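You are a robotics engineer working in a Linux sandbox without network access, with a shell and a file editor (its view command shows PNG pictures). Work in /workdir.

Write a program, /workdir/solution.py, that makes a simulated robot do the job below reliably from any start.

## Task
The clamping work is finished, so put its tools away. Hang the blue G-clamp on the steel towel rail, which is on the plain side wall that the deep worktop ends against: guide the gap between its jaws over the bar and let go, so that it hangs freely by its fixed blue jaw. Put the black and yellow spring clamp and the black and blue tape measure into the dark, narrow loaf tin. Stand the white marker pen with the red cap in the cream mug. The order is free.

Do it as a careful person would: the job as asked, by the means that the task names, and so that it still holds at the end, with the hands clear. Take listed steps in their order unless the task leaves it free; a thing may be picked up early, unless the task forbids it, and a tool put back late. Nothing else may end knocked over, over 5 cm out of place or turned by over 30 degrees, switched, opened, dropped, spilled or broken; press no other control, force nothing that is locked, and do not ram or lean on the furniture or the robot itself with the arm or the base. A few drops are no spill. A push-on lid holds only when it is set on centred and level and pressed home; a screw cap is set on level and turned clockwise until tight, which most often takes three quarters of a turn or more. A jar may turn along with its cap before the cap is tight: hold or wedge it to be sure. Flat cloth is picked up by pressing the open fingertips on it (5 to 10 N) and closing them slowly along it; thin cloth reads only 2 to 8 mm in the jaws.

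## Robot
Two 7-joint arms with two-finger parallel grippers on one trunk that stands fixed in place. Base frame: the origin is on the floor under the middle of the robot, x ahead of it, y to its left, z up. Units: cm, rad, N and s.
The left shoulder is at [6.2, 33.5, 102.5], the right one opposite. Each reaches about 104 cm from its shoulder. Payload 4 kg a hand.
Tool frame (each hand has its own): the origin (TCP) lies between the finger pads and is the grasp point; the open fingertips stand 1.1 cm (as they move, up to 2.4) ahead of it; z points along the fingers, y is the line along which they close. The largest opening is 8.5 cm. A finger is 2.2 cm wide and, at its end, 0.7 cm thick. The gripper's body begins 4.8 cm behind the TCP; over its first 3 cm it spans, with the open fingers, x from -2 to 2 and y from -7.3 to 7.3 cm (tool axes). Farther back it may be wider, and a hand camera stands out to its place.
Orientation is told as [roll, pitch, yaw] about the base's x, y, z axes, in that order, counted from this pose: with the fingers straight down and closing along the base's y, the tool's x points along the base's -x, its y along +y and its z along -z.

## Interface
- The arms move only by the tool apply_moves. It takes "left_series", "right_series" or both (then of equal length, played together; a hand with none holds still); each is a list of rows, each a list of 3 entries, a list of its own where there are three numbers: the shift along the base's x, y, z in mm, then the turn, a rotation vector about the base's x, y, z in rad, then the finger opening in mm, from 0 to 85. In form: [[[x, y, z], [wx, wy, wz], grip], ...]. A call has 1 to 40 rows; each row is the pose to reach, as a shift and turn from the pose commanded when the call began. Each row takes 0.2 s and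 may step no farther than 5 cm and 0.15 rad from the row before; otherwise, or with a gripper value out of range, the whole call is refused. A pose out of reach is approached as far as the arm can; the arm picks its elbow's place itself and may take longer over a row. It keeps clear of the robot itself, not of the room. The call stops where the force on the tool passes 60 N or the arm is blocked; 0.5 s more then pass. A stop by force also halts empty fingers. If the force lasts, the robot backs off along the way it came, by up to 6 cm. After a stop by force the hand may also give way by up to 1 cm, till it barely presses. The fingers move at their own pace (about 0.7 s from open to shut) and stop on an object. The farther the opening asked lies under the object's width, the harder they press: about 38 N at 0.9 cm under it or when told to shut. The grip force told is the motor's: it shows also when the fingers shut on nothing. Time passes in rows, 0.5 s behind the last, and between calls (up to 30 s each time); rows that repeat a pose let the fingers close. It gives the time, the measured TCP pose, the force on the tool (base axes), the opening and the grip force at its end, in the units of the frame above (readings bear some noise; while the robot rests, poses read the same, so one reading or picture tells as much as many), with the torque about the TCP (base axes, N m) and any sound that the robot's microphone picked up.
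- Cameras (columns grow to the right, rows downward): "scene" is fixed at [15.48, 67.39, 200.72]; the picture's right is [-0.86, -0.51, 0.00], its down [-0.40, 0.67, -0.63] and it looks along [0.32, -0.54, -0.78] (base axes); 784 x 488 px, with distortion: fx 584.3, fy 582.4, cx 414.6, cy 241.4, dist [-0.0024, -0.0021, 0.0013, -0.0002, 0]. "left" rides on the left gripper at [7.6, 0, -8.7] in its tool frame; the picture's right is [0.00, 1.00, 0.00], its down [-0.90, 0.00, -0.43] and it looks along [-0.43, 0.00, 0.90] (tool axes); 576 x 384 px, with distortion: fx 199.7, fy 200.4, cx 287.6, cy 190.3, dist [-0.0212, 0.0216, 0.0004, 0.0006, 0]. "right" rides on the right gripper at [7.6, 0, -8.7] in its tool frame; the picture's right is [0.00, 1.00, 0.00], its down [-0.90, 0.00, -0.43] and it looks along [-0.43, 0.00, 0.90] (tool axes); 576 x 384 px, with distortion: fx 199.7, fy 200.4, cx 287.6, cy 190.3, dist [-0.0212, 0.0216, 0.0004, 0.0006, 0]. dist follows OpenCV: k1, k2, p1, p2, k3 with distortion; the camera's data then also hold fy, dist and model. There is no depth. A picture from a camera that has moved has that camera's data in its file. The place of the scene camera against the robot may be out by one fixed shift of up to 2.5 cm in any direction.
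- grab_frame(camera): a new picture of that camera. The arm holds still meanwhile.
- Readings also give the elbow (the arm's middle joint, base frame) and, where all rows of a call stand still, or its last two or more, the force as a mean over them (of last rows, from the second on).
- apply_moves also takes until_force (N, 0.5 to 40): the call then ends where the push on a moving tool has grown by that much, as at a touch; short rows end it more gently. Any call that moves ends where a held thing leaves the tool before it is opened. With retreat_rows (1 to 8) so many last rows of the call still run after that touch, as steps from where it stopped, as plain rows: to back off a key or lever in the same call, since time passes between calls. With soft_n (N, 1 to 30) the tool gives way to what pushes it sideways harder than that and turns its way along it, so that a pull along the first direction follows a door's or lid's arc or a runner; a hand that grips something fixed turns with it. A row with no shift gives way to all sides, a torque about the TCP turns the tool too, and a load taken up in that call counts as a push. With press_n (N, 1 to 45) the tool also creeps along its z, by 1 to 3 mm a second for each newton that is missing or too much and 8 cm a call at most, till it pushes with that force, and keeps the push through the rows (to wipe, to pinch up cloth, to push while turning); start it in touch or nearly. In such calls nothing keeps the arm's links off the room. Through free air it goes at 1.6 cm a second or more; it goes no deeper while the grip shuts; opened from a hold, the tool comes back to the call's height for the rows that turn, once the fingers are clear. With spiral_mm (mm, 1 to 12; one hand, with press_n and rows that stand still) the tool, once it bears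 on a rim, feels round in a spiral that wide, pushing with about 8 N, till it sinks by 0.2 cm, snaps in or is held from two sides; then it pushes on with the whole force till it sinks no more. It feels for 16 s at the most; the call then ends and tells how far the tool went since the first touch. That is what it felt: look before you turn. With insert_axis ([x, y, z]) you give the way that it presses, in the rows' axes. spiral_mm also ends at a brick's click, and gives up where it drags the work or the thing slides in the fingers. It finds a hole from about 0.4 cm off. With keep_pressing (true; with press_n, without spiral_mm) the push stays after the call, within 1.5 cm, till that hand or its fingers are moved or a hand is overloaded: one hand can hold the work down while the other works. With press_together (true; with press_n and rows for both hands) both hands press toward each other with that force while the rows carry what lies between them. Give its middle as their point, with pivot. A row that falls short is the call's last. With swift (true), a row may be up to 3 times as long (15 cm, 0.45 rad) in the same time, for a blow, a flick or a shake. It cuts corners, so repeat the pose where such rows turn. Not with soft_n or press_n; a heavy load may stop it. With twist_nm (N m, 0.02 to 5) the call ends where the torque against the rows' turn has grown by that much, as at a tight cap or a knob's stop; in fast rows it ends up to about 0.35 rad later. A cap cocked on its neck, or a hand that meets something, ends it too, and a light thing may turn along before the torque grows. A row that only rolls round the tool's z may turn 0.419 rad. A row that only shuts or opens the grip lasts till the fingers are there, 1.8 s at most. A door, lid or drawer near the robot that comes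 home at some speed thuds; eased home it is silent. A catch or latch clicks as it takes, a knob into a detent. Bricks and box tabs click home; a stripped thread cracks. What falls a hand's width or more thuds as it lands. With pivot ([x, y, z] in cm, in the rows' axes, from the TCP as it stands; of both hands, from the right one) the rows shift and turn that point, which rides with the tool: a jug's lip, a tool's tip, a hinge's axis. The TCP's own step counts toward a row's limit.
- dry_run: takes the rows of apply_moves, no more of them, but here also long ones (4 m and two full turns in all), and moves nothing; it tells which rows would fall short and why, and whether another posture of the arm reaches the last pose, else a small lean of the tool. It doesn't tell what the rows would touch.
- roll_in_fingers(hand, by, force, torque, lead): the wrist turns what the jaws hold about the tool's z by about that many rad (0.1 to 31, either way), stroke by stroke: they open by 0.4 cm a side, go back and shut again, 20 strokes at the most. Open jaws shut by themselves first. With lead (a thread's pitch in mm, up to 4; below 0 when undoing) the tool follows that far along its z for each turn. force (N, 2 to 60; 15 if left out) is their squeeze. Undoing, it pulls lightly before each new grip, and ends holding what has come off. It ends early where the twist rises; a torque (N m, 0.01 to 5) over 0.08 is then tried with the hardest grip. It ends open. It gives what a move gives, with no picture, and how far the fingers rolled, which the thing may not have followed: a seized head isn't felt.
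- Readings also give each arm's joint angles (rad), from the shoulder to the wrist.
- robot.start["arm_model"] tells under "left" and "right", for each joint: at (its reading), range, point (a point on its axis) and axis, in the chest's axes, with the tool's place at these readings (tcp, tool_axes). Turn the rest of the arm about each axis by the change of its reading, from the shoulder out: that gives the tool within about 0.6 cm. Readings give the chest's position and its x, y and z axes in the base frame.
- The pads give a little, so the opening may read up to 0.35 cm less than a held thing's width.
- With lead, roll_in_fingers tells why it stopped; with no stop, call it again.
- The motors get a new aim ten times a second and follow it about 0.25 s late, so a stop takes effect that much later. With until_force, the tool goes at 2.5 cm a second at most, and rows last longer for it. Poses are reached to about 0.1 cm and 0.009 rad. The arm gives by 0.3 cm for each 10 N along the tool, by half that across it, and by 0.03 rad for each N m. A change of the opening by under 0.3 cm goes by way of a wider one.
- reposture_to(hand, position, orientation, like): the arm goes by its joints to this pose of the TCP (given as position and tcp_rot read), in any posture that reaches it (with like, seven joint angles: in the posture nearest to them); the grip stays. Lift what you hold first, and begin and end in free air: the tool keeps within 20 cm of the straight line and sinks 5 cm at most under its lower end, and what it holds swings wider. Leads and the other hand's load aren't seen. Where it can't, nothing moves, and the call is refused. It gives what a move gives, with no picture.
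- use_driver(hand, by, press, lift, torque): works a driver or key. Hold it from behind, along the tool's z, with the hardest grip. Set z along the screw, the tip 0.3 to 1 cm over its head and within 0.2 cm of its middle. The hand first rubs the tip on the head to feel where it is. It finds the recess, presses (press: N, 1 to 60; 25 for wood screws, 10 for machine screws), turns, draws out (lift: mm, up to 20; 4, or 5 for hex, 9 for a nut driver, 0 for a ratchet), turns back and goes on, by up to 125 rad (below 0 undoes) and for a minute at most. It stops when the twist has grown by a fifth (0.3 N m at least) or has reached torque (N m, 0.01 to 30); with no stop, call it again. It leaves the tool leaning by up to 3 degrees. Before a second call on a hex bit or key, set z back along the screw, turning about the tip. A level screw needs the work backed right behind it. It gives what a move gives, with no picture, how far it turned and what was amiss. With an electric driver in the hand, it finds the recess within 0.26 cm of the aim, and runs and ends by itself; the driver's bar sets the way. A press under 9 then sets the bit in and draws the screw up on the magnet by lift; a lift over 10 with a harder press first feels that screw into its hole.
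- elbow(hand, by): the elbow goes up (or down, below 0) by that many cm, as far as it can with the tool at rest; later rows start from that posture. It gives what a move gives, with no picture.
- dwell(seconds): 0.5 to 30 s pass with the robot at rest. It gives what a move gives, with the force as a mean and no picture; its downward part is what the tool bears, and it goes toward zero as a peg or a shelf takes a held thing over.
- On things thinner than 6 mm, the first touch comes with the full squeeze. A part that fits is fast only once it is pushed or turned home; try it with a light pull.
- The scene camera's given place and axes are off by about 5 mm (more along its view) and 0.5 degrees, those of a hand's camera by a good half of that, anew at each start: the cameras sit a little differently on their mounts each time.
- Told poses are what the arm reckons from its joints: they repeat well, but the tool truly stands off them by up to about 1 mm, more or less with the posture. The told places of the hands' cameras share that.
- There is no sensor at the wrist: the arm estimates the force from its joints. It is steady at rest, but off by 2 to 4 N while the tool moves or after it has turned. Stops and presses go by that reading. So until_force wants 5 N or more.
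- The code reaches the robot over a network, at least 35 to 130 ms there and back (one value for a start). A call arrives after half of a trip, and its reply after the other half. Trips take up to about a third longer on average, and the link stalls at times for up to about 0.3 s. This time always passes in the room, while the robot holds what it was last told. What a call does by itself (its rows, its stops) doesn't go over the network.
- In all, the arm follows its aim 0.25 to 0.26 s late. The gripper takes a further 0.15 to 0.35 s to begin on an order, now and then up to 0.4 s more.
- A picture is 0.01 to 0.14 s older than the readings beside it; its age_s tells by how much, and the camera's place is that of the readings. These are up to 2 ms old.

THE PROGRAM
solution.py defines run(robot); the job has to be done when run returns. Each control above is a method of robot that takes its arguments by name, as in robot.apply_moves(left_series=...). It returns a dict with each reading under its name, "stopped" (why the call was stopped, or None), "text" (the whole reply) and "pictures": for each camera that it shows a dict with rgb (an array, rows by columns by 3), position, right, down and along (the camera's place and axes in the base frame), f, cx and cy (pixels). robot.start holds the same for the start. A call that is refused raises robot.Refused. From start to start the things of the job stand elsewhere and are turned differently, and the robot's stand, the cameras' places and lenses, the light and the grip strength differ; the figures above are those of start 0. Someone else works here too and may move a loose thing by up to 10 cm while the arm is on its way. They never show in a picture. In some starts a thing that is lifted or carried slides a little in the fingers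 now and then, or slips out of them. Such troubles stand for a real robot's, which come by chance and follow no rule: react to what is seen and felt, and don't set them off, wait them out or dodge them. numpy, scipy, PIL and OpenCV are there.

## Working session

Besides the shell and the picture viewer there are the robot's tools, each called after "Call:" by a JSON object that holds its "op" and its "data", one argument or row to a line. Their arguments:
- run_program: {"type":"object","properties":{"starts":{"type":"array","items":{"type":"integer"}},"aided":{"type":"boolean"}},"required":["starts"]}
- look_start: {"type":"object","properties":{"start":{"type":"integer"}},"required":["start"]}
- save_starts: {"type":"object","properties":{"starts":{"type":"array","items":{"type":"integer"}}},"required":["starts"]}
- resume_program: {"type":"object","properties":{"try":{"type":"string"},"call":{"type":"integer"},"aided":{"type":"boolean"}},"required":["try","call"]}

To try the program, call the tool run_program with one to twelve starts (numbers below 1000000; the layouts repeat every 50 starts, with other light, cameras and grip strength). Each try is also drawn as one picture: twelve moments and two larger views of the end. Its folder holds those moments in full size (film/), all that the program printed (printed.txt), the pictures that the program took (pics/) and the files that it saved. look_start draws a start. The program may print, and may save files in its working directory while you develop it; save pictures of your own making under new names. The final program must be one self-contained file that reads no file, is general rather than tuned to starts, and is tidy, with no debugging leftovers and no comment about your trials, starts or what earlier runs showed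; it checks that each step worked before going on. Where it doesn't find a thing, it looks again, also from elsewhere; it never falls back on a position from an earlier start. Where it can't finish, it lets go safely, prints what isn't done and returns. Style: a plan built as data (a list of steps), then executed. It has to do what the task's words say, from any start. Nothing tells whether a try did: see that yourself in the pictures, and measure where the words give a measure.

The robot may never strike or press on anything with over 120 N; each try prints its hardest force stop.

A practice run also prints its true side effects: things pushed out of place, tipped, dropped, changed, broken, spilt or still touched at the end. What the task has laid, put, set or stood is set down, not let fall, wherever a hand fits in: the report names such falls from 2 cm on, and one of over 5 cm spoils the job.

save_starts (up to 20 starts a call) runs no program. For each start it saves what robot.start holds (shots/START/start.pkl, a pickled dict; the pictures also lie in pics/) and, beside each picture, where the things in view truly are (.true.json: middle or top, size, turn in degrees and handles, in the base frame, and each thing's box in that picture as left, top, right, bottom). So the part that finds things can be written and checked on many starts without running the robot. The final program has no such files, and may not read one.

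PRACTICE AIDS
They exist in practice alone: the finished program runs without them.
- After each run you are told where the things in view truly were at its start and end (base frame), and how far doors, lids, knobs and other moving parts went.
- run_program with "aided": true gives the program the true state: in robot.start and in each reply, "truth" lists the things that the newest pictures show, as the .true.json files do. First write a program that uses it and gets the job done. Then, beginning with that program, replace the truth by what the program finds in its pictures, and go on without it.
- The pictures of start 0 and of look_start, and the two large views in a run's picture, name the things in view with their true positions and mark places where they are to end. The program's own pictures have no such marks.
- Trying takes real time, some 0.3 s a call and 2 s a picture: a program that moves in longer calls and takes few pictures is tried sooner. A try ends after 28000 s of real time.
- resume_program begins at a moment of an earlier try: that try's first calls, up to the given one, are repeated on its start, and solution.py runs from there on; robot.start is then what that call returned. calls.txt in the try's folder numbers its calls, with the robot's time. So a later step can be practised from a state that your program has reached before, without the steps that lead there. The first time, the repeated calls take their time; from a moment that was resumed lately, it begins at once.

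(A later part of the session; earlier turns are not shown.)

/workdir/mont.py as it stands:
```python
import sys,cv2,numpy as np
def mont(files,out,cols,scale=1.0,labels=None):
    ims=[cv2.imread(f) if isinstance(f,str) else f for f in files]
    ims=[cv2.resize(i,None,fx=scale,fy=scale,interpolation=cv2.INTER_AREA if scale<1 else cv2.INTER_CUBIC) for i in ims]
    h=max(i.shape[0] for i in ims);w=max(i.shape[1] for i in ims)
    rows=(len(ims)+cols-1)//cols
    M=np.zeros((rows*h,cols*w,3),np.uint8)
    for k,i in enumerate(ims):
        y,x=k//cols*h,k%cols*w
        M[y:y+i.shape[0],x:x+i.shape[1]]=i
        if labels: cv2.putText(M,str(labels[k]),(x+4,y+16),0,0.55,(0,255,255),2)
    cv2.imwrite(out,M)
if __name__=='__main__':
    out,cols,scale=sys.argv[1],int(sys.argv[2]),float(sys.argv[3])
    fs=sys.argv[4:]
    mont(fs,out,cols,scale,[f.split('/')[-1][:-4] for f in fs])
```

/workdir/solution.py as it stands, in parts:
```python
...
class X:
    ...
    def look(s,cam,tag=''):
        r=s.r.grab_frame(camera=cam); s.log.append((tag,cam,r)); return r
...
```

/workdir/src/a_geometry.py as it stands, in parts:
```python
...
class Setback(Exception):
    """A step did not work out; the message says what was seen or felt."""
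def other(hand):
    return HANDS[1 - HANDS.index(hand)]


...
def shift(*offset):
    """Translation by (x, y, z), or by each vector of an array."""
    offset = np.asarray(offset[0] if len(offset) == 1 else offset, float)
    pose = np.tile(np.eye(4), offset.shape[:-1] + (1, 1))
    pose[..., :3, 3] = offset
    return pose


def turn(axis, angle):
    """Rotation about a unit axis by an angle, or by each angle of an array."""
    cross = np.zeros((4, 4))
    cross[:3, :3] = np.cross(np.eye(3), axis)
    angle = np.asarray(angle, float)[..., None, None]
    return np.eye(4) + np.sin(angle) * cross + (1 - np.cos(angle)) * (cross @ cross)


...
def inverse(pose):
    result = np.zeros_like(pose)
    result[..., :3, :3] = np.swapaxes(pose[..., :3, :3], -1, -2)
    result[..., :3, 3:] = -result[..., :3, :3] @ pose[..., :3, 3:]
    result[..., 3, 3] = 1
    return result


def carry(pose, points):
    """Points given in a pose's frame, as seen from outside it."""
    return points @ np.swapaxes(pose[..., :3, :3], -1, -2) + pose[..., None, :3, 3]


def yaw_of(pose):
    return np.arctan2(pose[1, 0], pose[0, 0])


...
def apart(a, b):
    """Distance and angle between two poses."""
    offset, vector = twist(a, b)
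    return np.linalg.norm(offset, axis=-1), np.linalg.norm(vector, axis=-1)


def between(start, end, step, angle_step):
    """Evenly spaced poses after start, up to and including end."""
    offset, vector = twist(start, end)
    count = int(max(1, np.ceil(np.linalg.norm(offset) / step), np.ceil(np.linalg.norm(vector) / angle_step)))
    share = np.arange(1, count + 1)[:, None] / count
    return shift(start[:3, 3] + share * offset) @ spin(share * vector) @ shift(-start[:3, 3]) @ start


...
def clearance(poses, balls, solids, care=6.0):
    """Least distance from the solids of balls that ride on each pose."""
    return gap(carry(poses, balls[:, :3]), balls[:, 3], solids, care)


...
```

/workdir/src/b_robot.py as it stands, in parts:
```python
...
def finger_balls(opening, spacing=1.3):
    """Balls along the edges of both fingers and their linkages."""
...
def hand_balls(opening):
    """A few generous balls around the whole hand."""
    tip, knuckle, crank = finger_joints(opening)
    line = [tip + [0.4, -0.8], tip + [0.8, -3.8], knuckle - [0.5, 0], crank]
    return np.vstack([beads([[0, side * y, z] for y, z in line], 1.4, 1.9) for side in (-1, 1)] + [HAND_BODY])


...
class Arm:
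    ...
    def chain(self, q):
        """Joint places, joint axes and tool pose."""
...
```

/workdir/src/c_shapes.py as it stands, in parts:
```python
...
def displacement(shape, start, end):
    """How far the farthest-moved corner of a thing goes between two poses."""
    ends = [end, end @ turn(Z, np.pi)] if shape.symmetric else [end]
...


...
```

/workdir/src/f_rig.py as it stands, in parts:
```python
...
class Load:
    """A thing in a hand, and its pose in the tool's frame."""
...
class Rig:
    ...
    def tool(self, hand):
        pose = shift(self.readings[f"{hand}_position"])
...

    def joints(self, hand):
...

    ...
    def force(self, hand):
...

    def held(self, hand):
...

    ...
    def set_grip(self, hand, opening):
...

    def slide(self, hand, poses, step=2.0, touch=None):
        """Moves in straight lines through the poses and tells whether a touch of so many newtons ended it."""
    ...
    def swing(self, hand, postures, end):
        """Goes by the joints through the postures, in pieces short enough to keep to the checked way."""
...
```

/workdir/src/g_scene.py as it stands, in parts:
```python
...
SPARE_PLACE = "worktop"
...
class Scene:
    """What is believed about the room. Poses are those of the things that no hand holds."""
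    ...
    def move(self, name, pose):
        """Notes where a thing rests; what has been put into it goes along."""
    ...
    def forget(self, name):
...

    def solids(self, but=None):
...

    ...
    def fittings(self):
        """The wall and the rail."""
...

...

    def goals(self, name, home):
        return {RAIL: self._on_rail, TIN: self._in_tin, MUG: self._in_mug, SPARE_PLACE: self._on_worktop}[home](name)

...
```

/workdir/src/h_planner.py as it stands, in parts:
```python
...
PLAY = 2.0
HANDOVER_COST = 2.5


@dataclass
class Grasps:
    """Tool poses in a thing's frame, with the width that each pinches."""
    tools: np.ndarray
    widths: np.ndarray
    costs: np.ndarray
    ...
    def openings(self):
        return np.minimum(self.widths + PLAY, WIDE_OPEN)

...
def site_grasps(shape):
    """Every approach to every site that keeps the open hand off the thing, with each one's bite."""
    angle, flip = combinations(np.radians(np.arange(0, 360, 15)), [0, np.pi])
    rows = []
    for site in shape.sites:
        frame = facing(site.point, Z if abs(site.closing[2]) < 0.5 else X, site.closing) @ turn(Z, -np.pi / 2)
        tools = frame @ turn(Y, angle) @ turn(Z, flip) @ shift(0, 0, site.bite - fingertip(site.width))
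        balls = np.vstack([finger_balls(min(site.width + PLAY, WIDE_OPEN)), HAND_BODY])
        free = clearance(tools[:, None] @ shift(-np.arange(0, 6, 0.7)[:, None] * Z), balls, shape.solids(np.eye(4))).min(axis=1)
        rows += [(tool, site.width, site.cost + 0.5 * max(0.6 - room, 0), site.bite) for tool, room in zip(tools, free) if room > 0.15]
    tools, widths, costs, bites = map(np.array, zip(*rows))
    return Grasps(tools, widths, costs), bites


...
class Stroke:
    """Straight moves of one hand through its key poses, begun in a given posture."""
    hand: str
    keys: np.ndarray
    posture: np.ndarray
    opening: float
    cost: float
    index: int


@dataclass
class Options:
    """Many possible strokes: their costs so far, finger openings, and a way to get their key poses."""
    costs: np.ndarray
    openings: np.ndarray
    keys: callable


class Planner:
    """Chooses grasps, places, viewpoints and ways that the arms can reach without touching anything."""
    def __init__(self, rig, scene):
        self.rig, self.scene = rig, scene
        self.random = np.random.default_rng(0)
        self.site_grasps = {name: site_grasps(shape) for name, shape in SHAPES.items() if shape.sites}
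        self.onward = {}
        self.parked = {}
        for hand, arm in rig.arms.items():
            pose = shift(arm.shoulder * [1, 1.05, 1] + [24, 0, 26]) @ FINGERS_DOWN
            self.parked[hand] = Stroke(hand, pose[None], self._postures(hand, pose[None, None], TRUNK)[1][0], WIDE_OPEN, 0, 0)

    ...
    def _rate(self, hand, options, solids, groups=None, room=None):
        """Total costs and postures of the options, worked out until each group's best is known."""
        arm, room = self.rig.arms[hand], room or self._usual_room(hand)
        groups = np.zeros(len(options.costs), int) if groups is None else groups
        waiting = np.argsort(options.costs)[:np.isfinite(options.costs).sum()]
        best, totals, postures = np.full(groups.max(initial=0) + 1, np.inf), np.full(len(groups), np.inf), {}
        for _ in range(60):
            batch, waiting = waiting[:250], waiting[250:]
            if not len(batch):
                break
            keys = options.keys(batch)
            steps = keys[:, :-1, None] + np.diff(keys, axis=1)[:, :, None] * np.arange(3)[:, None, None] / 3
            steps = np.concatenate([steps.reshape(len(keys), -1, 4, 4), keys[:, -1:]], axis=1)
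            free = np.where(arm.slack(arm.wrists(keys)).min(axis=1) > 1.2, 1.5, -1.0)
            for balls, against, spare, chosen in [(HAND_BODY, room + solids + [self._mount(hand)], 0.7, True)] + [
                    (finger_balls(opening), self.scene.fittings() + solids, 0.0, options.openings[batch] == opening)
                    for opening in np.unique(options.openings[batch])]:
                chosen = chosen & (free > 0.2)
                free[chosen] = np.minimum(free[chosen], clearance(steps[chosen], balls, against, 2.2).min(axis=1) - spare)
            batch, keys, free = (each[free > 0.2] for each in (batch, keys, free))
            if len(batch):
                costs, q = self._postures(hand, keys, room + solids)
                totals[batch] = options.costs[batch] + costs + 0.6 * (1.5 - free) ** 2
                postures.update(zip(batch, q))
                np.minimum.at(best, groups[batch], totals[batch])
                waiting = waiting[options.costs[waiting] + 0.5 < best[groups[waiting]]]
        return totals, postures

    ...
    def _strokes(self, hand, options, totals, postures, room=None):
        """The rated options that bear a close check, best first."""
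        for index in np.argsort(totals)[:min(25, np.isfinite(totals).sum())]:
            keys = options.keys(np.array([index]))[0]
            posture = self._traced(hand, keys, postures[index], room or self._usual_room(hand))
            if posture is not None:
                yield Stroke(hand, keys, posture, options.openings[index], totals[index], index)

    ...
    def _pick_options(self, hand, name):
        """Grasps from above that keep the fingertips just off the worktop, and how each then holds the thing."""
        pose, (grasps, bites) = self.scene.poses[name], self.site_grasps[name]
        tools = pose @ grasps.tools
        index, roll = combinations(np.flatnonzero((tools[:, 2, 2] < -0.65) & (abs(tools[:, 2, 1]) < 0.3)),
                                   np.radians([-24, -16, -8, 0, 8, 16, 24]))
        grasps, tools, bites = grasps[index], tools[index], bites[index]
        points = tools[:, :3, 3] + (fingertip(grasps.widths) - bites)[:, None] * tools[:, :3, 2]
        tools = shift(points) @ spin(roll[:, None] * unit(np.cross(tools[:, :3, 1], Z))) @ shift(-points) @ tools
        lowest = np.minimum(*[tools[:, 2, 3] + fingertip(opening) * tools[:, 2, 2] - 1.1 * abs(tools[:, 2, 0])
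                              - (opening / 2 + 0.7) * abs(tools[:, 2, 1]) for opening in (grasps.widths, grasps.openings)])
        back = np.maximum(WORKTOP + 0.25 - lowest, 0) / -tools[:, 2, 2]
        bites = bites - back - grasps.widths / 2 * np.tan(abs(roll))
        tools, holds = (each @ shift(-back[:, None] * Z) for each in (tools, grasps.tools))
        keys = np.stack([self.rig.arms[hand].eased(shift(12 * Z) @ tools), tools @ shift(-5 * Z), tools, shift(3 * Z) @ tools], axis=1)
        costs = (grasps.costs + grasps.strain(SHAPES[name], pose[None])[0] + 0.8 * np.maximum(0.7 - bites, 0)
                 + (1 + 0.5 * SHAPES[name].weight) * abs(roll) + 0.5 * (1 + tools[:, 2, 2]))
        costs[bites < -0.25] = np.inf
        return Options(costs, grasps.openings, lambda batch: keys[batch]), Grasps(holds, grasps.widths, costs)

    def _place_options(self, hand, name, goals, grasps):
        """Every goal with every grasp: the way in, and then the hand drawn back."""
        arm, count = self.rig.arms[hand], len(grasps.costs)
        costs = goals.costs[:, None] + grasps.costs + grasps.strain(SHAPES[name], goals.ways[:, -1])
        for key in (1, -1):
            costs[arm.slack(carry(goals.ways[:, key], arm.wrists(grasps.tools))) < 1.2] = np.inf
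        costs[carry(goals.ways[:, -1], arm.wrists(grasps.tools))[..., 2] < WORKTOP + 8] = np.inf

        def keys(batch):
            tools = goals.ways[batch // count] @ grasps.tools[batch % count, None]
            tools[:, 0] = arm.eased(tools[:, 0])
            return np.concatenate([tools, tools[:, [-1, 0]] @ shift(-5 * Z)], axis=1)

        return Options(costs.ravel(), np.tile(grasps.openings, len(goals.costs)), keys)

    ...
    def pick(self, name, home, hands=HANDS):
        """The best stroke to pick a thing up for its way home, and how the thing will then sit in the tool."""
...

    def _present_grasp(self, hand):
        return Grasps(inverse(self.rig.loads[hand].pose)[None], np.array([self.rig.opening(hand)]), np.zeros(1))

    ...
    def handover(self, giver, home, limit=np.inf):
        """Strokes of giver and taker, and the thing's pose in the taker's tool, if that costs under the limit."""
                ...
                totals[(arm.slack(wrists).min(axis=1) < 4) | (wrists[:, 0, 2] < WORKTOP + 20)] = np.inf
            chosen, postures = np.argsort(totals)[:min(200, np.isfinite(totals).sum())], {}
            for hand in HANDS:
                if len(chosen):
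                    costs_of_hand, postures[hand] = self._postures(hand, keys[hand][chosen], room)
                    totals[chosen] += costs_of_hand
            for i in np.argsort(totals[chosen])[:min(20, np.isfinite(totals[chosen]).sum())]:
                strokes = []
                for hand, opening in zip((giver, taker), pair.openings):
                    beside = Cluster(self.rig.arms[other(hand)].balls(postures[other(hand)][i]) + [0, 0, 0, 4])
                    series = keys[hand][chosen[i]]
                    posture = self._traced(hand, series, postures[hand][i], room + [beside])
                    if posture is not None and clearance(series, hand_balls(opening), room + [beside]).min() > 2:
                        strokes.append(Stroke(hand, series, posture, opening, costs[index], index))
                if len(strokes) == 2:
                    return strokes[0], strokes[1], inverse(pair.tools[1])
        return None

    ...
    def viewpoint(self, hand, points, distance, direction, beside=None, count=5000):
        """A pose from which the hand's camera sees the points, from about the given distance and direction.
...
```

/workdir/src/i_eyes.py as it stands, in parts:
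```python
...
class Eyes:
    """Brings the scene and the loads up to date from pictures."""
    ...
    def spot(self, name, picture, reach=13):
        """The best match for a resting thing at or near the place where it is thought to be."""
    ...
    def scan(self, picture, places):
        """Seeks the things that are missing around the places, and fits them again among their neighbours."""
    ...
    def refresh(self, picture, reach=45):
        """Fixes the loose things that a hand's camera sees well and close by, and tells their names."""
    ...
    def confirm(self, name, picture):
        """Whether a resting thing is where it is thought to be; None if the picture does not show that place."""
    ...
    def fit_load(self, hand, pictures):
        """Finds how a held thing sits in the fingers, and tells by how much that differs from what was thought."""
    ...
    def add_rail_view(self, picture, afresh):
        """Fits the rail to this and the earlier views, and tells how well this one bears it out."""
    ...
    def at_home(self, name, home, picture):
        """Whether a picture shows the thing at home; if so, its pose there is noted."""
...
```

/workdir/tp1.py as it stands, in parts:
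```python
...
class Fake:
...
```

```bash
cd /workdir; python - <<'E'
p='src/h_planner.py'; s=open(p).read()
s=s.replace('''    def _present_grasp(self, hand):''','''    def still_clear(self, stroke, name):
        """Whether a stroke still keeps the hand off everything but the named thing."""
        way = np.concatenate([between(a, b, 1.0, 0.1) for a, b in zip(stroke.keys, stroke.keys[1:])])
        balls = np.vstack([finger_balls(stroke.opening), HAND_BODY])
        return clearance(way, balls, self.scene.solids(name) + self.scene.fittings()).min() > 0

    def _present_grasp(self, hand):''')
open(p,'w').write(s)
p='src/g_scene.py'; s=open(p).read()
s=s.replace('''    def goals(self, name, home):''','''    def landmarks(self, name):
        """Points that a camera should take in to see a thing or the rail."""
        if name == RAIL:
            return carry(self.rail, RAIL_LINE[::2])
        corners = SHAPES[name].corners
        return carry(self.poses[name], corners[::len(corners) // 14 | 1])

    def goals(self, name, home):''')
open(p,'w').write(s)
E
cat > src/j_job.py <<'E'


# ------------------------------------------------------------------ the job

TOUCH = 9.0
ATTEMPTS = 5
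RAIL_LOOKS = [(48, (0, 0.8, 0.6)), (34, (0.3, 1, 0.1)), (32, (-0.3, 0.5, 1)), (36, (-0.3, 1, 0.4)), (36, (0.3, 0.7, 0.8))]
SQUARE = np.array([(x, y, 0) for x in (-1, 0, 1) for y in (-1, 0, 1)], float)


class Job:
    """Carries out the steps of the plan."""

    def __init__(self, robot):
        self.rig, self.scene = Rig(robot), Scene()
        self.planner, self.eyes = Planner(self.rig, self.scene), Eyes(self.rig, self.scene)
        self.ways_out = {hand: [] for hand in HANDS}
        self.rough, self.doubted = {}, set()

    def carry_out(self, step):
        """Tries a step until it works, and tells whether it did."""
        for _ in range(ATTEMPTS):
            try:
                for hand in HANDS:
                    self.withdraw(hand)
                step.action(self, *step.subjects)
                return True
            except Setback as setback:
                print(f"{step.title}: {setback}")
                if isinstance(setback, Dropped):
                    self.scene.last_seen[setback.name] = setback.pose
        return False

    # Moving

    def is_near(self, stroke):
        distance, angle = apart(self.rig.tool(stroke.hand), stroke.keys[0])
        return distance < 4 and angle < 0.25 and abs(self.rig.joints(stroke.hand) - stroke.posture).max() < 0.4

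    def go(self, stroke):
        """Brings a hand to the beginning of a stroke."""
        if self.is_near(stroke):
            if max(np.array(apart(self.rig.tool(stroke.hand), stroke.keys[0])) * [1, 15]) > 0.3:
                self.rig.slide(stroke.hand, stroke.keys[:1])
            return
        route = self.planner.route(stroke.hand, stroke.posture)
        if route is None:
            raise Setback(f"no free way was found for the {stroke.hand} arm")
        self.rig.swing(stroke.hand, route, stroke.keys[0])

    def park(self, *hands):
        """Parks the arms, the one that has been in the other's half first."""
        for hand in sorted(hands, key=lambda hand: self.rig.tool(hand)[1, 3] * self.rig.arms[hand].shoulder[1]):
            self.go(self.planner.parked[hand])

    def feel(self, hand, pose, leeway=0.5, step=1.0, touch=TOUCH):
        """Moves in where it may touch, noting the way out; a touch is welcome only within leeway of the pose."""
        self.ways_out[hand].insert(0, self.rig.tool(hand))
        touched = self.rig.slide(hand, [pose], step, touch)
        short = apart(self.rig.tool(hand), pose)[0]
        if touched and short > leeway:
            raise Setback(f"the {hand} hand met something {short:.1f} cm before its aim")
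        return touched

    def withdraw(self, hand):
        way, self.ways_out[hand] = self.ways_out[hand], []
        if way:
            self.rig.slide(hand, way, step=1.5)

    def view(self, points, distance, direction, hands=HANDS, **options):
        """Takes a picture of the points with the hand that is best placed for it."""
        strokes = [self.planner.viewpoint(hand, points, distance, direction) for hand in hands]
        stroke = min(filter(None, strokes), key=lambda stroke: stroke.cost, default=None)
        if stroke:
            self.go(stroke)
            return self.rig.look(stroke.hand, **options)

    # Finding things

    def survey(self):
        """Gets a rough idea of the room from the scene camera, with the arms in two places."""
        for _ in range(2):
            picture = self.rig.look("scene")
            self.eyes.scan(picture, WITHIN_REACH)
            self.eyes.add_rail_view(picture, afresh=True)
            self.park(*HANDS)
        self.rough = dict(self.scene.poses)

    def look_round(self):
        """Seeks the rail with the hands' cameras, from the middle of the room outward."""
        for heading in np.radians([-60, -110, -20, 60, 110, 20]):
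            outward = turn(Z, heading)
            points = carry(shift(30, 0, 110) @ outward @ shift(55 * X), 15 * SQUARE)
            picture = self.view(points, 55, 0.5 * Z - outward[:3, 0], masking_loads=True)
            if picture and self.eyes.add_rail_view(picture, afresh=True):
                return
        raise Setback("the rail was not seen in any direction")

    def locate_rail(self):
        """Fixes the rail from three near views."""
        if self.scene.rail is None:
            self.look_round()
        good = 0
        for distance, direction in RAIL_LOOKS:
            picture = self.view(self.scene.landmarks(RAIL), distance, self.scene.rail[:3, :3] @ direction, masking_loads=True)
            if picture and self.eyes.add_rail_view(picture, afresh=good < 2):
                good += 1
                self.eyes.rail_views = self.eyes.rail_views[-max(good, 2):]
            if good == 3:
                self.doubted.discard(RAIL)
                return
        self.scene.rail, self.eyes.rail_views = None, []
        raise Setback("the hands' cameras did not bear out the place of the rail")

    def locate(self, name):
        """Fixes a resting thing from above, searching for it if it is not where it was thought to be."""
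        if name == RAIL:
            return self.locate_rail()
        for place in self.search_places(name):
            points = self.scene.landmarks(name) if name in self.scene.poses else np.r_[place, WORKTOP] + 12 * SQUARE
            picture = self.view(points, 32 if name in self.scene.poses else 42, Z)
            if picture is None:
                continue
            if name in self.scene.poses and self.eyes.spot(name, picture).match < SURE:
                self.scene.forget(name)
            self.eyes.scan(picture, place + 28 * SQUARE[:, :2])
            fixed = self.eyes.refresh(picture, reach=52)
            self.doubted -= set(fixed)
            if name in fixed:
                return
        raise Setback(f"the {name} was not found")

    def search_places(self, name):
        """Where to look for a thing: where it is thought to be, else ever farther from where it was last seen."""
        known = [self.scene.last_seen[name]] if name in self.scene.last_seen else list(self.scene.poses.values())
        origin = np.mean([pose[:2, 3] for pose in known] or [(60, 0)], axis=0)
        places = [origin] + sorted(WITHIN_REACH, key=lambda place: np.linalg.norm(place - origin))
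        if name not in self.scene.poses:
            self.eyes.scan(self.rig.look("scene"), WITHIN_REACH)
        for _ in range(8):
            yield self.scene.poses[name][:2, 3] if name in self.scene.poses else places.pop(0)

    def locate_things(self):
        """Fixes every thing with a hand's camera, and learns from that how far the scene camera is out."""
        self.doubted |= set(SEEK_ORDER)
        for name in sorted(SEEK_ORDER, key=lambda name: (name not in self.scene.poses, name != TIN)):
            if name in self.doubted:
                self.locate(name)
            errors = [self.scene.poses[each][:3, 3] - pose[:3, 3] for each, pose in self.rough.items()
                      if each in self.scene.poses and each not in self.doubted]
            if len(errors) > 2:
                self.rig.scene_shift = np.median(errors, axis=0) * [1, 1, 0]

    # Taking hold

    def hover(self, name, home):
        """Brings a hand over a thing and looks, until the planned grasp fits what it sees."""
        for _ in range(4):
            self.park(*HANDS)
            stroke, hold = self.planner.pick(name, home)
            planned = self.scene.poses[name]
            self.go(stroke)
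            picture = self.rig.look(stroke.hand)
            self.eyes.refresh(picture, reach=35)
            sighting = self.eyes.spot(name, picture)
            if sighting.match < SURE or sighting.visible < 0.5:
                self.locate(name)
                continue
            self.scene.move(name, sighting.pose)
            stroke.keys = sighting.pose @ inverse(planned) @ stroke.keys
            if displacement(SHAPES[name], planned, sighting.pose) < 2 and self.planner.still_clear(stroke, name):
                return stroke, hold
        raise Setback(f"the {name} was never where the hand had aimed")

    def pinch(self, stroke, name):
        """Shuts the fingers, and opens them again if they do not stop at the thing's width."""
        self.rig.set_grip(stroke.hand, 0.0)
        width = self.rig.opening(stroke.hand)
        if not -0.75 < width - stroke.width < 0.6:
            self.rig.set_grip(stroke.hand, stroke.opening)
            raise Setback(f"the fingers shut to {width:.1f} cm where the {name} should be {stroke.width:.1f} cm wide")

    def fetch(self, name, home):
        """Picks a thing up from the worktop."""
        self.doubted.add(name)
        for hand in HANDS:
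            self.rig.set_grip(hand, WIDE_OPEN)
        stroke, hold = self.hover(name, home)
        hand, (hover, near, grasp, lifted) = stroke.hand, stroke.keys
        self.feel(hand, near)
        if self.eyes.confirm(name, self.rig.look(hand)) is False:
            raise Setback(f"the {name} is no longer where the hand was heading")
        self.rig.set_grip(hand, stroke.opening)
        self.feel(hand, grasp, leeway=0.7, step=0.4)
        self.pinch(stroke, name)
        self.scene.spare_places[name] = self.scene.poses.pop(name)
        self.rig.loads[hand] = Load(name, hold)
        self.ways_out[hand] = [shift(3 * Z) @ self.rig.tool(hand), hover]
        self.withdraw(hand)

    def hand_over(self, giving, taking, hold):
        """Passes a thing to the other hand, for a grasp that suits its home."""
        giver, taker = giving.hand, taking.hand
        name, planned = self.rig.loads[giver].name, taking.keys[1] @ hold
        self.rig.set_grip(taker, WIDE_OPEN)
        self.go(giving)
        self.go(taking)
        self.eyes.fit_load(giver, [self.rig.look(hand) for hand in HANDS])
        if displacement(SHAPES[name], planned, self.rig.held(giver)) > 3:
            raise Setback(f"the {name} has shifted in the fingers")
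        before, grasp = self.rig.held(giver) @ inverse(planned) @ taking.keys
        self.rig.set_grip(taker, taking.opening)
        self.feel(taker, before)
        self.feel(taker, grasp, leeway=0.8)
        self.pinch(taking, name)
        self.rig.loads = {taker: Load(name, hold)}
        self.ways_out = {taker: [], giver: [giving.keys[1]]}
        self.rig.set_grip(giver, giving.opening)
        self.withdraw(giver)

    # Putting down

    def plan_delivery(self, home):
        """The stroke that takes the load home, after passing it between the hands where that is better."""
        for passes_left in (2, 1, 0):
            hand, = self.rig.loads
            self.park(other(hand))
            self.eyes.fit_load(hand, [self.rig.look(hand)])
            stroke = self.planner.place(hand, home)
            limit = stroke.cost if stroke else np.inf
            passing = self.planner.handover(hand, home, limit) if passes_left and limit > HANDOVER_COST + 1.5 else None
            if not passing:
                break
            self.hand_over(*passing)
        if not stroke:
            raise Setback(f"the {hand} hand has no way to the {home} in this grasp")
        return stroke

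    def post_watcher(self, stroke, home):
        """Has the free hand look across the plane in which the load can slip, at the load and its home."""
        watcher, load = other(stroke.hand), self.rig.loads[stroke.hand]
        points = carry(stroke.keys[0] @ load.pose, SHAPES[load.name].middles[::2])
        if home in SHAPES:
            points = np.vstack([points, self.scene.landmarks(home)])
        across = stroke.keys[0][:3, 1] * [1, 1, 0]
        across *= np.sign(across @ (self.rig.arms[watcher].shoulder - points.mean(axis=0)))
        self.rig.set_grip(watcher, WIDE_OPEN)
        post = self.planner.viewpoint(watcher, points, 34, across + 0.9 * Z, beside=stroke)
        if post:
            self.go(post)
            self.eyes.refresh(self.rig.look(watcher))

    def check_container(self, home, pictures):
        if home in SHAPES:
            verdicts = [self.eyes.confirm(home, picture) for picture in pictures]
            if False in verdicts:
                raise Setback(f"the {home} is no longer where it was")

    def line_up(self, hand, home):
        """Brings the load before its home and corrects its aim by what the cameras show there."""
        for looks in range(4):
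            stroke = self.planner.place(hand, home)
            if not stroke:
                raise Setback(f"the {hand} hand has no way to the {home} any more")
            arrived = looks and self.is_near(stroke)
            self.go(stroke)
            if arrived:
                return stroke
            pictures = [self.rig.look(each) for each in HANDS]
            self.eyes.fit_load(hand, pictures)
            self.check_container(home, pictures)
        raise Setback("the load kept shifting in the fingers")

    def let_go(self, stroke, home):
        """Lowers the load until it is borne, opens the fingers and draws the hand back."""
        hand, (_, entry, low, rest, back, away) = stroke.hand, stroke.keys
        self.feel(hand, entry)
        self.feel(hand, low)
        beyond = 1.5 if home == RAIL else 0.7
        borne = self.feel(hand, shift(-beyond * Z) @ rest, leeway=beyond + 1.3, step=0.2, touch=6.0)
        if home == RAIL and not borne:
            raise Setback("the rail did not take the clamp's weight")
        self.check_container(home, [self.rig.look(each) for each in HANDS])
        self.scene.poses[self.rig.loads[hand].name] = self.scene.last_seen[self.rig.loads[hand].name] = self.rig.held(hand)
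        del self.rig.loads[hand]
        self.ways_out[hand] = [self.rig.tool(hand) @ inverse(rest) @ back, away]
        self.rig.set_grip(hand, stroke.opening)
        self.withdraw(hand)

    def deliver(self, home):
        stroke = self.plan_delivery(home)
        self.post_watcher(stroke, home)
        self.doubted.add(home)
        self.let_go(self.line_up(stroke.hand, home), home)
        self.doubted.discard(home)

    def is_home(self, name, home):
        """Looks whether a thing is at home, from a second side if need be."""
        for hand in HANDS:
            if hand not in self.rig.loads:
                self.rig.set_grip(hand, WIDE_OPEN)
        frame = self.scene.rail if home == RAIL else self.scene.poses[home]
        directions = {RAIL: [(0.8, 1, 0.3), (-0.8, 1, 0.3)], TIN: [Z, (0.3, 0.2, 1)], MUG: [(0.4, 0, 1), (-0.4, 0, 1)]}[home]
        for direction in directions:
            points = self.scene.landmarks(name if home == RAIL and name in self.scene.poses else home)
            picture = self.view(points, 30, frame[:3, :3] @ direction)
            if picture:
                self.eyes.refresh(picture)
                if self.eyes.at_home(name, home, picture):
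                    return True
        self.scene.forget(name)
        return False

    # The steps of the plan

    def put_away(self, name, home):
        if home in self.doubted or (self.scene.rail is None if home == RAIL else home not in self.scene.poses):
            self.locate(home)
        if not self.rig.loads:
            if (name in self.scene.homes or name not in self.scene.poses) and self.is_home(name, home):
                return
            if name in self.doubted or name not in self.scene.poses:
                self.locate(name)
            self.fetch(name, home)
        self.deliver(home)
        self.scene.homes[name] = home
        if not self.is_home(name, home):
            raise Setback(f"the pictures do not show the {name} at the {home}")

    def empty_hands(self):
        """Sets down what is still held, where it was taken from."""
        if self.rig.loads:
            name, = [load.name for load in self.rig.loads.values()]
            self.let_go(self.line_up(self.plan_delivery(SPARE_PLACE).hand, SPARE_PLACE), SPARE_PLACE)
            self.scene.forget(name)

    def stand_clear(self):
        self.park(*HANDS)


@dataclass
class Step:
    title: str
    action: callable
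    subjects: tuple = ()


PLAN = [
    Step("survey the room", Job.survey),
    Step("locate the towel rail", Job.locate_rail),
    Step("locate the things on the worktop", Job.locate_things),
    Step("hang the G-clamp on the towel rail", Job.put_away, (G_CLAMP, RAIL)),
    Step("put the spring clamp into the loaf tin", Job.put_away, (SPRING_CLAMP, TIN)),
    Step("put the tape measure into the loaf tin", Job.put_away, (TAPE, TIN)),
    Step("stand the marker pen in the mug", Job.put_away, (MARKER, MUG)),
    Step("take the hands clear", Job.stand_clear),
]
LET_GO_SAFELY = Step("set down what is held", Job.empty_hands)


def run(robot):
    job, waiting = Job(robot), PLAN
    for _ in range(2):
        failed = []
        for step in waiting:
            if not job.carry_out(step):
                failed.append(step)
                if not job.carry_out(LET_GO_SAFELY):
                    print("Not done:", "; ".join(each.title for each in [LET_GO_SAFELY] + waiting[waiting.index(step):]))
                    return
        if not failed:
            print("All the tools are put away.")
            return
        waiting = [step for step in PLAN if step in failed or step is PLAN[-1]]
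    print("Not done:", "; ".join(step.title for step in failed))
E
python - <<'E'
p='/workdir/src/h_planner.py'; s=open(p).read()
s=s.replace('''    posture: np.ndarray
    opening: float
    cost: float
    index: int
''','''    posture: np.ndarray
    width: float
    cost: float = 0.0
    index: int = 0

    @property
    def opening(self):
        return opening_for(self.width)
''')
s=s.replace('''HANDOVER_COST = 2.5

''','''HANDOVER_COST = 2.5


def opening_for(width):
    """How far the fingers open to take or release something so wide."""
    return np.minimum(width + PLAY, WIDE_OPEN)

''')
s=s.replace("return np.minimum(self.widths + PLAY, WIDE_OPEN)","return opening_for(self.widths)")
s=s.replace("finger_balls(min(site.width + PLAY, WIDE_OPEN))","finger_balls(opening_for(site.width))")
s=s.replace('''their costs so far, finger openings, and a way to get their key poses."""
    costs: np.ndarray
    openings: np.ndarray''','''their costs so far, the widths that they pinch, and a way to get their key poses."""
    costs: np.ndarray
    widths: np.ndarray''')
s=s.replace('''(finger_balls(opening), self.scene.fittings() + solids, 0.0, options.openings[batch] == opening)
                    for opening in np.unique(options.openings[batch])]''','''(finger_balls(opening_for(width)), self.scene.fittings() + solids, 0.0, options.widths[batch] == width)
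                    for width in np.unique(options.widths[batch])]''')
s=s.replace("posture, options.openings[index], totals","posture, options.widths[index], totals")
s=s.replace("return Options(costs, grasps.openings, lambda","return Options(costs, grasps.widths, lambda")
s=s.replace("np.tile(grasps.openings, len(goals.costs))","np.tile(grasps.widths, len(goals.costs))")
s=s.replace("for hand, opening in zip((giver, taker), pair.openings):","for hand, width in zip((giver, taker), pair.widths):")
s=s.replace("clearance(series, hand_balls(opening), room + [beside])","clearance(series, hand_balls(opening_for(width)), room + [beside])")
s=s.replace("Stroke(hand, series, posture, opening, costs[index], index)","Stroke(hand, series, posture, width)")
s=s.replace("WIDE_OPEN, 0, 0)","WIDE_OPEN)")
open(p,'w').write(s)
E
cat > dev_hooks.py <<'E'


# ===== development hooks (not part of the final program) =====
import pickle as _pickle, time as _time, functools as _ft
np.set_printoptions(precision=2, suppress=True, linewidth=200)
_D = dict(n=0, log=open("trace.txt", "w"), recs=[], job=None)
def _say(*a):
    t = _D["job"].rig.readings.get("time_s", 0) if _D["job"] else 0
    print("%6.1f" % t, *a, file=_D["log"], flush=True)
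def _ps(P):
    return "None" if P is None else "(%.1f %.1f %.1f y%d)" % (*P[:3, 3], np.degrees(yaw_of(P)))
def _ss(s):
    return "%s m%.2f v%.2f o%.2f" % (_ps(s.pose), s.match, s.visible, s.outline)
def _hook(cls, name, after=None, before=None):
    f = getattr(cls, name)
    @_ft.wraps(f)
    def g(self, *a, **k):
        if before: before(self, *a, **k)
        r = f(self, *a, **k)
        if after: after(self, r, *a, **k)
        return r
    setattr(cls, name, g)
def _state(job):
    return dict(poses=dict(job.scene.poses), homes=dict(job.scene.homes), rail=job.scene.rail, shift=job.rig.scene_shift.copy(),
                loads={h: (l.name, l.pose.copy()) for h, l in job.rig.loads.items()},
                readings={k: v for k, v in job.rig.readings.items() if k not in ("pictures", "arm_model", "text")})
def _dump():
    _pickle.dump(_D["recs"], open("recs.pkl", "wb"))
def _looked(rig, picture, camera, **k):
    if _D["recs"]: _D["recs"][-1]["after"] = _state(_D["job"])
    picture.tag = "#%d%s" % (len(_D["recs"]), camera[0])
    _D["recs"].append(dict(camera=camera, before=_state(_D["job"]), options=k))
    _say("look", picture.tag, picture.eye.round(0)); _dump()
_hook(Job, "__init__", before=lambda s, robot: None, after=lambda s, r, robot: (_D.update(job=s), _pickle.dump({k: v for k, v in robot.start.items() if k != "pictures"}, open("start.pkl", "wb"))))
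_hook(Rig, "look", _looked)
def _called(rig, r, control, **k):
    h = k.get("hand") or ("left" if "left_series" in k else "right")
    _say("  ", control[:6], h[0], _ps(rig.tool(h)), "w%.2f" % rig.opening(h), "F", rig.force(h).round(0), rig.readings.get("stopped") or "",
         rig.readings.get("sound") or rig.readings.get("sounds") or "")
_hook(Rig, "_call", _called)
_hook(Eyes, "spot", lambda e, r, name, p, *a: _say("   spot", p.tag, name, _ss(r), "d%.2f" % (displacement(SHAPES[name], e.scene.poses[name], r.pose))))
_hook(Eyes, "scan", lambda e, r, p, pl: _say("   scan", p.tag, *[n[:2] + _ps(P) for n, P in e.scene.poses.items()]))
_hook(Eyes, "confirm", lambda e, r, name, p: _say("   confirm", p.tag, name, r))
def _hold(G):
    g = inverse(G); return "at%s z%s y%s" % ((g[:3, 3] + 1.5 * g[:3, 2]).round(1), g[:3, 2].round(2), g[:3, 1].round(2))
_hook(Eyes, "fit_load", lambda e, r, h, ps: _say("   fit_load", *[p.tag for p in ps], "d%.2f" % r, _hold(e.rig.loads[h].pose)))
_hook(Eyes, "add_rail_view", lambda e, r, p, afresh: _say("   rail", p.tag, r, _ps(e.scene.rail), _D.get("sup")))
_hook(Eyes, "at_home", lambda e, r, n, h, p: _say("   at_home", p.tag, n, r, _ps(e.scene.poses.get(n)), _D.get("judged")))
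_hook(Patch, "judge", lambda s, r, pose: _D.update(judged=_ss(r)))
_fr = fit_rail
def fit_rail(views, pose):
    r = _fr(views, pose); _D["sup"] = np.round(r[1], 2); return r
def _st(s):
    return "None" if not s else "%s c%.1f lean%d w%.1f" % (s.hand, s.cost, np.degrees(np.arccos(np.clip(-s.keys[min(3, len(s.keys) - 1)][2, 2], -1, 1))), s.width)
_hook(Planner, "pick", lambda p, r, n, *a: _say("PICK", n, _st(r[0]), _hold(r[1])))
_hook(Planner, "place", lambda p, r, h, home: _say("PLACE", home, _st(r), _ps(r.keys[3] @ p.rig.loads[h].pose) if r else ""))
_hook(Planner, "handover", lambda p, r, *a: _say("HANDOVER", _hold(r[2]) if r else None))
_hook(Planner, "viewpoint", lambda p, r, h, *a, **k: _say("   viewpoint", h, _st(r)))
_hook(Job, "carry_out", before=lambda j, step: _say("=====", step.title), after=lambda j, r, step: _say("=====", r))
_print = print
def print(*a, **k):
    _print(*a, **k)
    if "file" not in k: _say("!!!!!", *a)
_run = run
def run(robot):
    try:
        _run(robot)
    finally:
        if _D["recs"]: _D["recs"][-1]["after"] = _state(_D["job"])
        _dump()
        _print("sim time %.0f" % _D["job"].rig.readings["time_s"], "pictures", len(_D["recs"]))
E
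cat > build.sh <<'E'
#!/bin/bash
cd /workdir; cat src/*.py > solution.py
[ "$1" = dev ] && cat dev_hooks.py >> solution.py
[ -n "$2" ] && cat "$2" >> solution.py
python -c "import ast;ast.parse(open('solution.py').read())" && wc -l solution.py
E
chmod +x build.sh; ./build.sh dev; python -m pyflakes solution.py 2>/dev/null | head; ls runs/006_start29 runs/006_start29/pics | head -30
```

```text
2007 solution.py
runs/006_start29:
calls.txt
film
film.png
log.pkl
pics
printed.txt
solution.py

runs/006_start29/pics:
031_left.json
031_left.png
032_right.json
032_right.png
033_scene.json
033_scene.png
035_left.json
035_left.png
047_left.json
047_left.png
051_left.json
051_left.png
053_left.json
053_left.png
055_scene.json
055_scene.png
060_left.json
060_left.png
063_left.json
063_left.png
```

```bash
cd /workdir; python - <<'E'
p='dev_hooks.py'; s=open(p).read()
s=s.replace('''_hook(Job, "__init__", before=lambda s, robot: None,''','''class _Spy:
    def __init__(s, robot): s._r = robot
    def __getattr__(s, n): return getattr(s._r, n)
    def grab_frame(s, **k):
        r = s._r.grab_frame(**k); _D["truth"] = r.get("truth"); return r
_hook(Job, "__init__", before=lambda s, robot: None,''')
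s=s.replace("before=_state(_D[\"job\"]), options=k))","before=_state(_D[\"job\"]), options=k, truth=_D.get(\"truth\")))")
s=s.replace("        _run(robot)","        _run(_Spy(robot))")
open(p,'w').write(s)
E
./build.sh dev
```

```text
2012 solution.py
```

Call:
{"op": "run_program", "data": {
  "starts": [29],
  "aided": true
}}

```text
start 29: the program ran to its end; ended at 71 s after 22 calls; force stops 0; side effects: none; picture: runs/007_start29/film.png
truly, at the start (base frame, cm): spring clamp middle [52.7, 4.9, 91.2], turned -90.0 degrees; loaf tin middle [64.0, 15.0, 93.5], turned -90.0 degrees; tape measure middle [49.3, 19.0, 93.3], turned -90.0 degrees; marker pen middle [57.8, 41.5, 90.9], turned 177.0 degrees; mug top [63.3, 52.5, 90.7], turned -2.0 degrees; g clamp middle [54.7, -17.4, 91.3], turned 79.0 degrees; towel rail top [10.0, -62.5, 110.7], turned -90.0 degrees; support batten middle [75.5, -18.0, 92.2], turned -90.0 degrees
truly, at the end (base frame, cm): spring clamp middle [52.7, 4.9, 91.2], turned -90.0 degrees; loaf tin middle [64.0, 15.0, 93.5], turned -90.0 degrees; tape measure middle [49.3, 19.0, 93.3], turned -90.0 degrees; marker pen middle [57.8, 41.5, 90.9], turned 177.0 degrees; mug top [63.3, 52.5, 90.7], turned -2.0 degrees; g clamp middle [54.7, -17.4, 91.3], turned 79.0 degrees
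eras did not bear out the place of the rail
locate the towel rail: the rail was not seen in any direction
locate the towel rail: the rail was not seen in any direction
locate the towel rail: the rail was not seen in any direction
locate the towel rail: the rail was not seen in any direction
locate the things on the worktop: the loaf tin was not found
locate the things on the worktop: the loaf tin was not found
locate the things on the worktop: the loaf tin was not found
locate the things on the worktop: the loaf tin was not found
locate the things on the worktop: the loaf tin was not found
hang the G-clamp on the towel rail: the rail was not seen in any direction
hang the G-clamp on the towel rail: the rail was not seen in any direction
hang the G-clamp on the towel rail: the rail was not seen in any direction
hang the G-clamp on the towel rail: the rail was not seen in any direction
hang the G-clamp on the towel rail: the rail was not seen in any direction
put the spring clamp into the loaf tin: the loaf tin was not found
put the spring clamp into the loaf tin: the loaf tin was not found
put the spring clamp into the loaf tin: the loaf tin was not found
put the spring clamp into the loaf tin: the loaf tin was not found
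put the spring clamp into the loaf tin: the loaf tin was not found
put the tape measure into the loaf tin: the loaf tin was not found
put the tape measure into the loaf tin: the loaf tin was not found
put the tape measure into the loaf tin: the loaf tin was not found
put the tape measure into the loaf tin: the loaf tin was not found
put the tape measure into the loaf tin: the loaf tin was not found
stand the marker pen in the mug: the mug was not found
stand the marker pen in the mug: the mug was not found
stand the marker pen in the mug: the mug was not found
stand the marker pen in the mug: the mug was not found
stand the marker pen in the mug: the mug was not found
take the hands clear: no free way was found for the left arm
take the hands clear: no free way was found for the left arm
take the hands clear: no free way was found for the left arm
take the hands clear: no free way was found for the left arm
take the hands clear: no free way was found for the left arm
Not done: survey the room; locate the towel rail; locate the things on the worktop; hang the G-clamp on the towel rail; put the spring clamp into the loaf tin; put the tape measure into the loaf tin; stand the marker pen in the mug; take the hands clear
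sim time 32 pictures 10
```

```bash
cd /workdir; head -70 runs/007_start29/trace.txt | cut -c1-220; head -12 runs/007_start29/printed.txt; ls runs/007_start29/pics
```

```text
   0.0 ===== survey the room
   0.0 look #0s [107.   7. 196.]
   0.0    scan #0s G-(52.1 -18.0 91.3 y79) mu(60.8 52.5 90.0 y-2) sp(48.1 4.5 91.2 y-89) ta(46.7 18.6 93.3 y-91) lo(61.7 14.6 90.0 y90) ma(55.2 41.3 90.9 y177)
   0.0    rail #0s True (8.0 -62.9 110.5 y1) [0.61]
  11.4    repost l (32.9 14.7 116.6 y176) w8.50 F [ 2.  0. -0.]  
  13.2    repost l (31.7 22.3 121.5 y175) w8.50 F [ 0.  0. -1.]  
  13.2 !!!!! survey the room: the robot refused a move (it found no way there; nothing moved)
  13.2 look #1s [107.   7. 196.]
  13.2    scan #1s G-(52.1 -18.0 91.3 y79) mu(60.8 52.5 90.0 y-2) sp(48.1 4.5 91.2 y-89) ta(46.7 18.6 93.3 y-91) lo(61.7 14.6 90.0 y90) ma(55.2 41.3 90.9 y177)
  13.2    rail #1s True (8.3 -62.6 110.7 y1) [0.61 0.62]
  17.8    repost r (40.9 -30.7 114.1 y104) w8.50 F [0. 0. 3.]  
  21.3    repost r (39.6 -36.7 113.3 y32) w8.50 F [-0. -0.  3.]  
  25.6    repost r (37.9 -39.8 115.8 y-45) w8.50 F [ 0. -1.  4.]  
  32.2    repost r (35.6 -39.5 121.0 y-114) w8.50 F [-0. -1.  2.]  
  32.2 !!!!! survey the room: the robot refused a move (it found no way there; nothing moved)
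  32.2 look #2s [107.   7. 196.]
  32.2    scan #2s G-(52.1 -18.0 91.3 y79) mu(60.8 52.5 90.0 y-2) sp(48.1 4.5 91.2 y-89) ta(46.7 18.6 93.3 y-91) lo(61.7 14.6 90.0 y90) ma(55.2 41.3 90.9 y177)
  32.2    rail #2s True (8.8 -62.2 111.1 y1) [0.61 0.61 0.46]
  32.2 !!!!! survey the room: the robot refused a move (it found no way there; nothing moved)
  32.2 look #3s [107.   7. 196.]
  32.2    scan #3s G-(52.1 -18.0 91.3 y79) mu(60.8 52.5 90.0 y-2) sp(48.1 4.5 91.2 y-89) ta(46.7 18.6 93.3 y-91) lo(61.7 14.6 90.0 y90) ma(55.2 41.3 90.9 y177)
  32.2    rail #3s True (60.0 -74.7 83.6 y-2) [0.56 0.56 0.41 0.42]
  32.2 !!!!! survey the room: no free way was found for the left arm
  32.2 look #4s [107.   7. 196.]
  32.2    scan #4s G-(52.1 -18.0 91.3 y79) mu(60.8 52.5 90.0 y-2) sp(48.1 4.5 91.2 y-89) ta(46.7 18.6 93.3 y-91) lo(61.7 14.6 90.0 y90) ma(55.2 41.3 90.9 y177)
  32.2    rail #4s True (60.0 -74.5 83.8 y-2) [0.56 0.56 0.42 0.42 0.43]
  32.2 !!!!! survey the room: no free way was found for the left arm
  32.2 ===== False
  32.2 ===== set down what is held
  32.2 ===== True
  32.2 ===== locate the towel rail
  32.2    viewpoint left None
  32.2    viewpoint right None
  32.2    viewpoint left None
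  32.2    viewpoint right None
  32.2    viewpoint left None
  32.2    viewpoint right None
  32.2    viewpoint left None
  32.2    viewpoint right None
  32.2    viewpoint left None
  32.2    viewpoint right None
  32.2 !!!!! locate the towel rail: the hands' cameras did not bear out the place of the rail
  32.2    viewpoint left None
  32.2    viewpoint right None
  32.2    viewpoint left None
  32.2    viewpoint right None
  32.2    viewpoint left None
  32.2    viewpoint right None
  32.2    viewpoint left None
  32.2    viewpoint right None
  32.2    viewpoint left None
  32.2    viewpoint right None
  32.2    viewpoint left None
  32.2    viewpoint right None
  32.2 !!!!! locate the towel rail: the rail was not seen in any direction
  32.2    viewpoint left None
  32.2    viewpoint right None
  32.2    viewpoint left None
  32.2    viewpoint right None
  32.2    viewpoint left None
  32.2    viewpoint right None
  32.2    viewpoint left None
  32.2    viewpoint right None
  32.2    viewpoint left None
  32.2    viewpoint right None
  32.2    viewpoint left None
  32.2    viewpoint right None
  32.2 !!!!! locate the towel rail: the rail was not seen in any direction
  32.2    viewpoint left None
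  32.2    viewpoint right None
survey the room: the robot refused a move (it found no way there; nothing moved)
survey the room: the robot refused a move (it found no way there; nothing moved)
survey the room: the robot refused a move (it found no way there; nothing moved)
survey the room: no free way was found for the left arm
survey the room: no free way was found for the left arm
locate the towel rail: the hands' cameras did not bear out the place of the rail
locate the towel rail: the rail was not seen in any direction
locate the towel rail: the rail was not seen in any direction
locate the towel rail: the rail was not seen in any direction
locate the towel rail: the rail was not seen in any direction
locate the things on the worktop: the loaf tin was not found
locate the things on the worktop: the loaf tin was not found
000_left.json
000_left.png
000_right.json
000_right.png
000_scene.json
000_scene.png
001_scene.json
001_scene.png
006_scene.json
006_scene.png
014_scene.json
014_scene.png
016_scene.json
016_scene.png
017_scene.json
017_scene.png
018_scene.json
018_scene.png
020_scene.json
020_scene.png
022_scene.json
022_scene.png
024_scene.json
024_scene.png
025_scene.json
025_scene.png
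```

```bash
cd /workdir; head -30 runs/007_start29/calls.txt | cut -c1-330; python - <<'E'
from lib import *
d,T=load(29); print(d['arm_model']['left']['range'], d['arm_model']['right']['range'], d['left_joint angles'], d['right_joint angles'])
from tp1 import *
rig=Rig(Fake(d)); sc=Scene(); pl=Planner(rig,sc)
for h in HANDS: print(pl.parked[h].posture, rig.arms[h].chain(pl.parked[h].posture)[0][[1,3,5,7]])
E
```

```text
1 0.3 s grab_frame
2 11.4 s reposture_to
3 13.2 s reposture_to
4 13.3 s grab_frame
5 17.8 s reposture_to
6 21.3 s reposture_to
7 25.6 s reposture_to
8 32.2 s reposture_to
9 32.3 s grab_frame
10 34.0 s grab_frame
11 35.9 s grab_frame
12 66.0 s grab_frame
13 66.7 s grab_frame
14 67.9 s grab_frame
15 69.3 s grab_frame
16 71.2 s grab_frame
[[-3.05433, 3.05433], [-2.19911, 2.19911], [-3.05433, 3.05433], [0.03491, 2.53073], [-3.05433, 3.05433], [-2.04204, 2.04204], [-3.05433, 3.05433]] [[-3.05433, 3.05433], [-2.19911, 2.19911], [-3.05433, 3.05433], [0.03491, 2.53073], [-3.05433, 3.05433], [-2.04204, 2.04204], [-3.05433, 3.05433]] [0.597, 0.136, -0.03, 1.292, 0.003, 1.714, 2.515] [-0.374, 0.194, -0.867, 1.292, 0.147, 1.721, 2.681]
[-1.    0.62 -2.4   1.16  0.6   2.38  2.09] [[  5.57  33.29 102.48]
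 [ 17.56  54.13 137.04]
 [ 27.85  35.19 159.92]
 [ 27.83  35.18 128.97]]
[ 0.87  0.62  2.4   1.16 -0.6   2.38 -1.96] [[  6.43 -33.35 102.48]
 [ 23.3  -15.26 136.54]
 [ 32.1  -35.49 158.93]
 [ 32.12 -35.49 127.98]]
```

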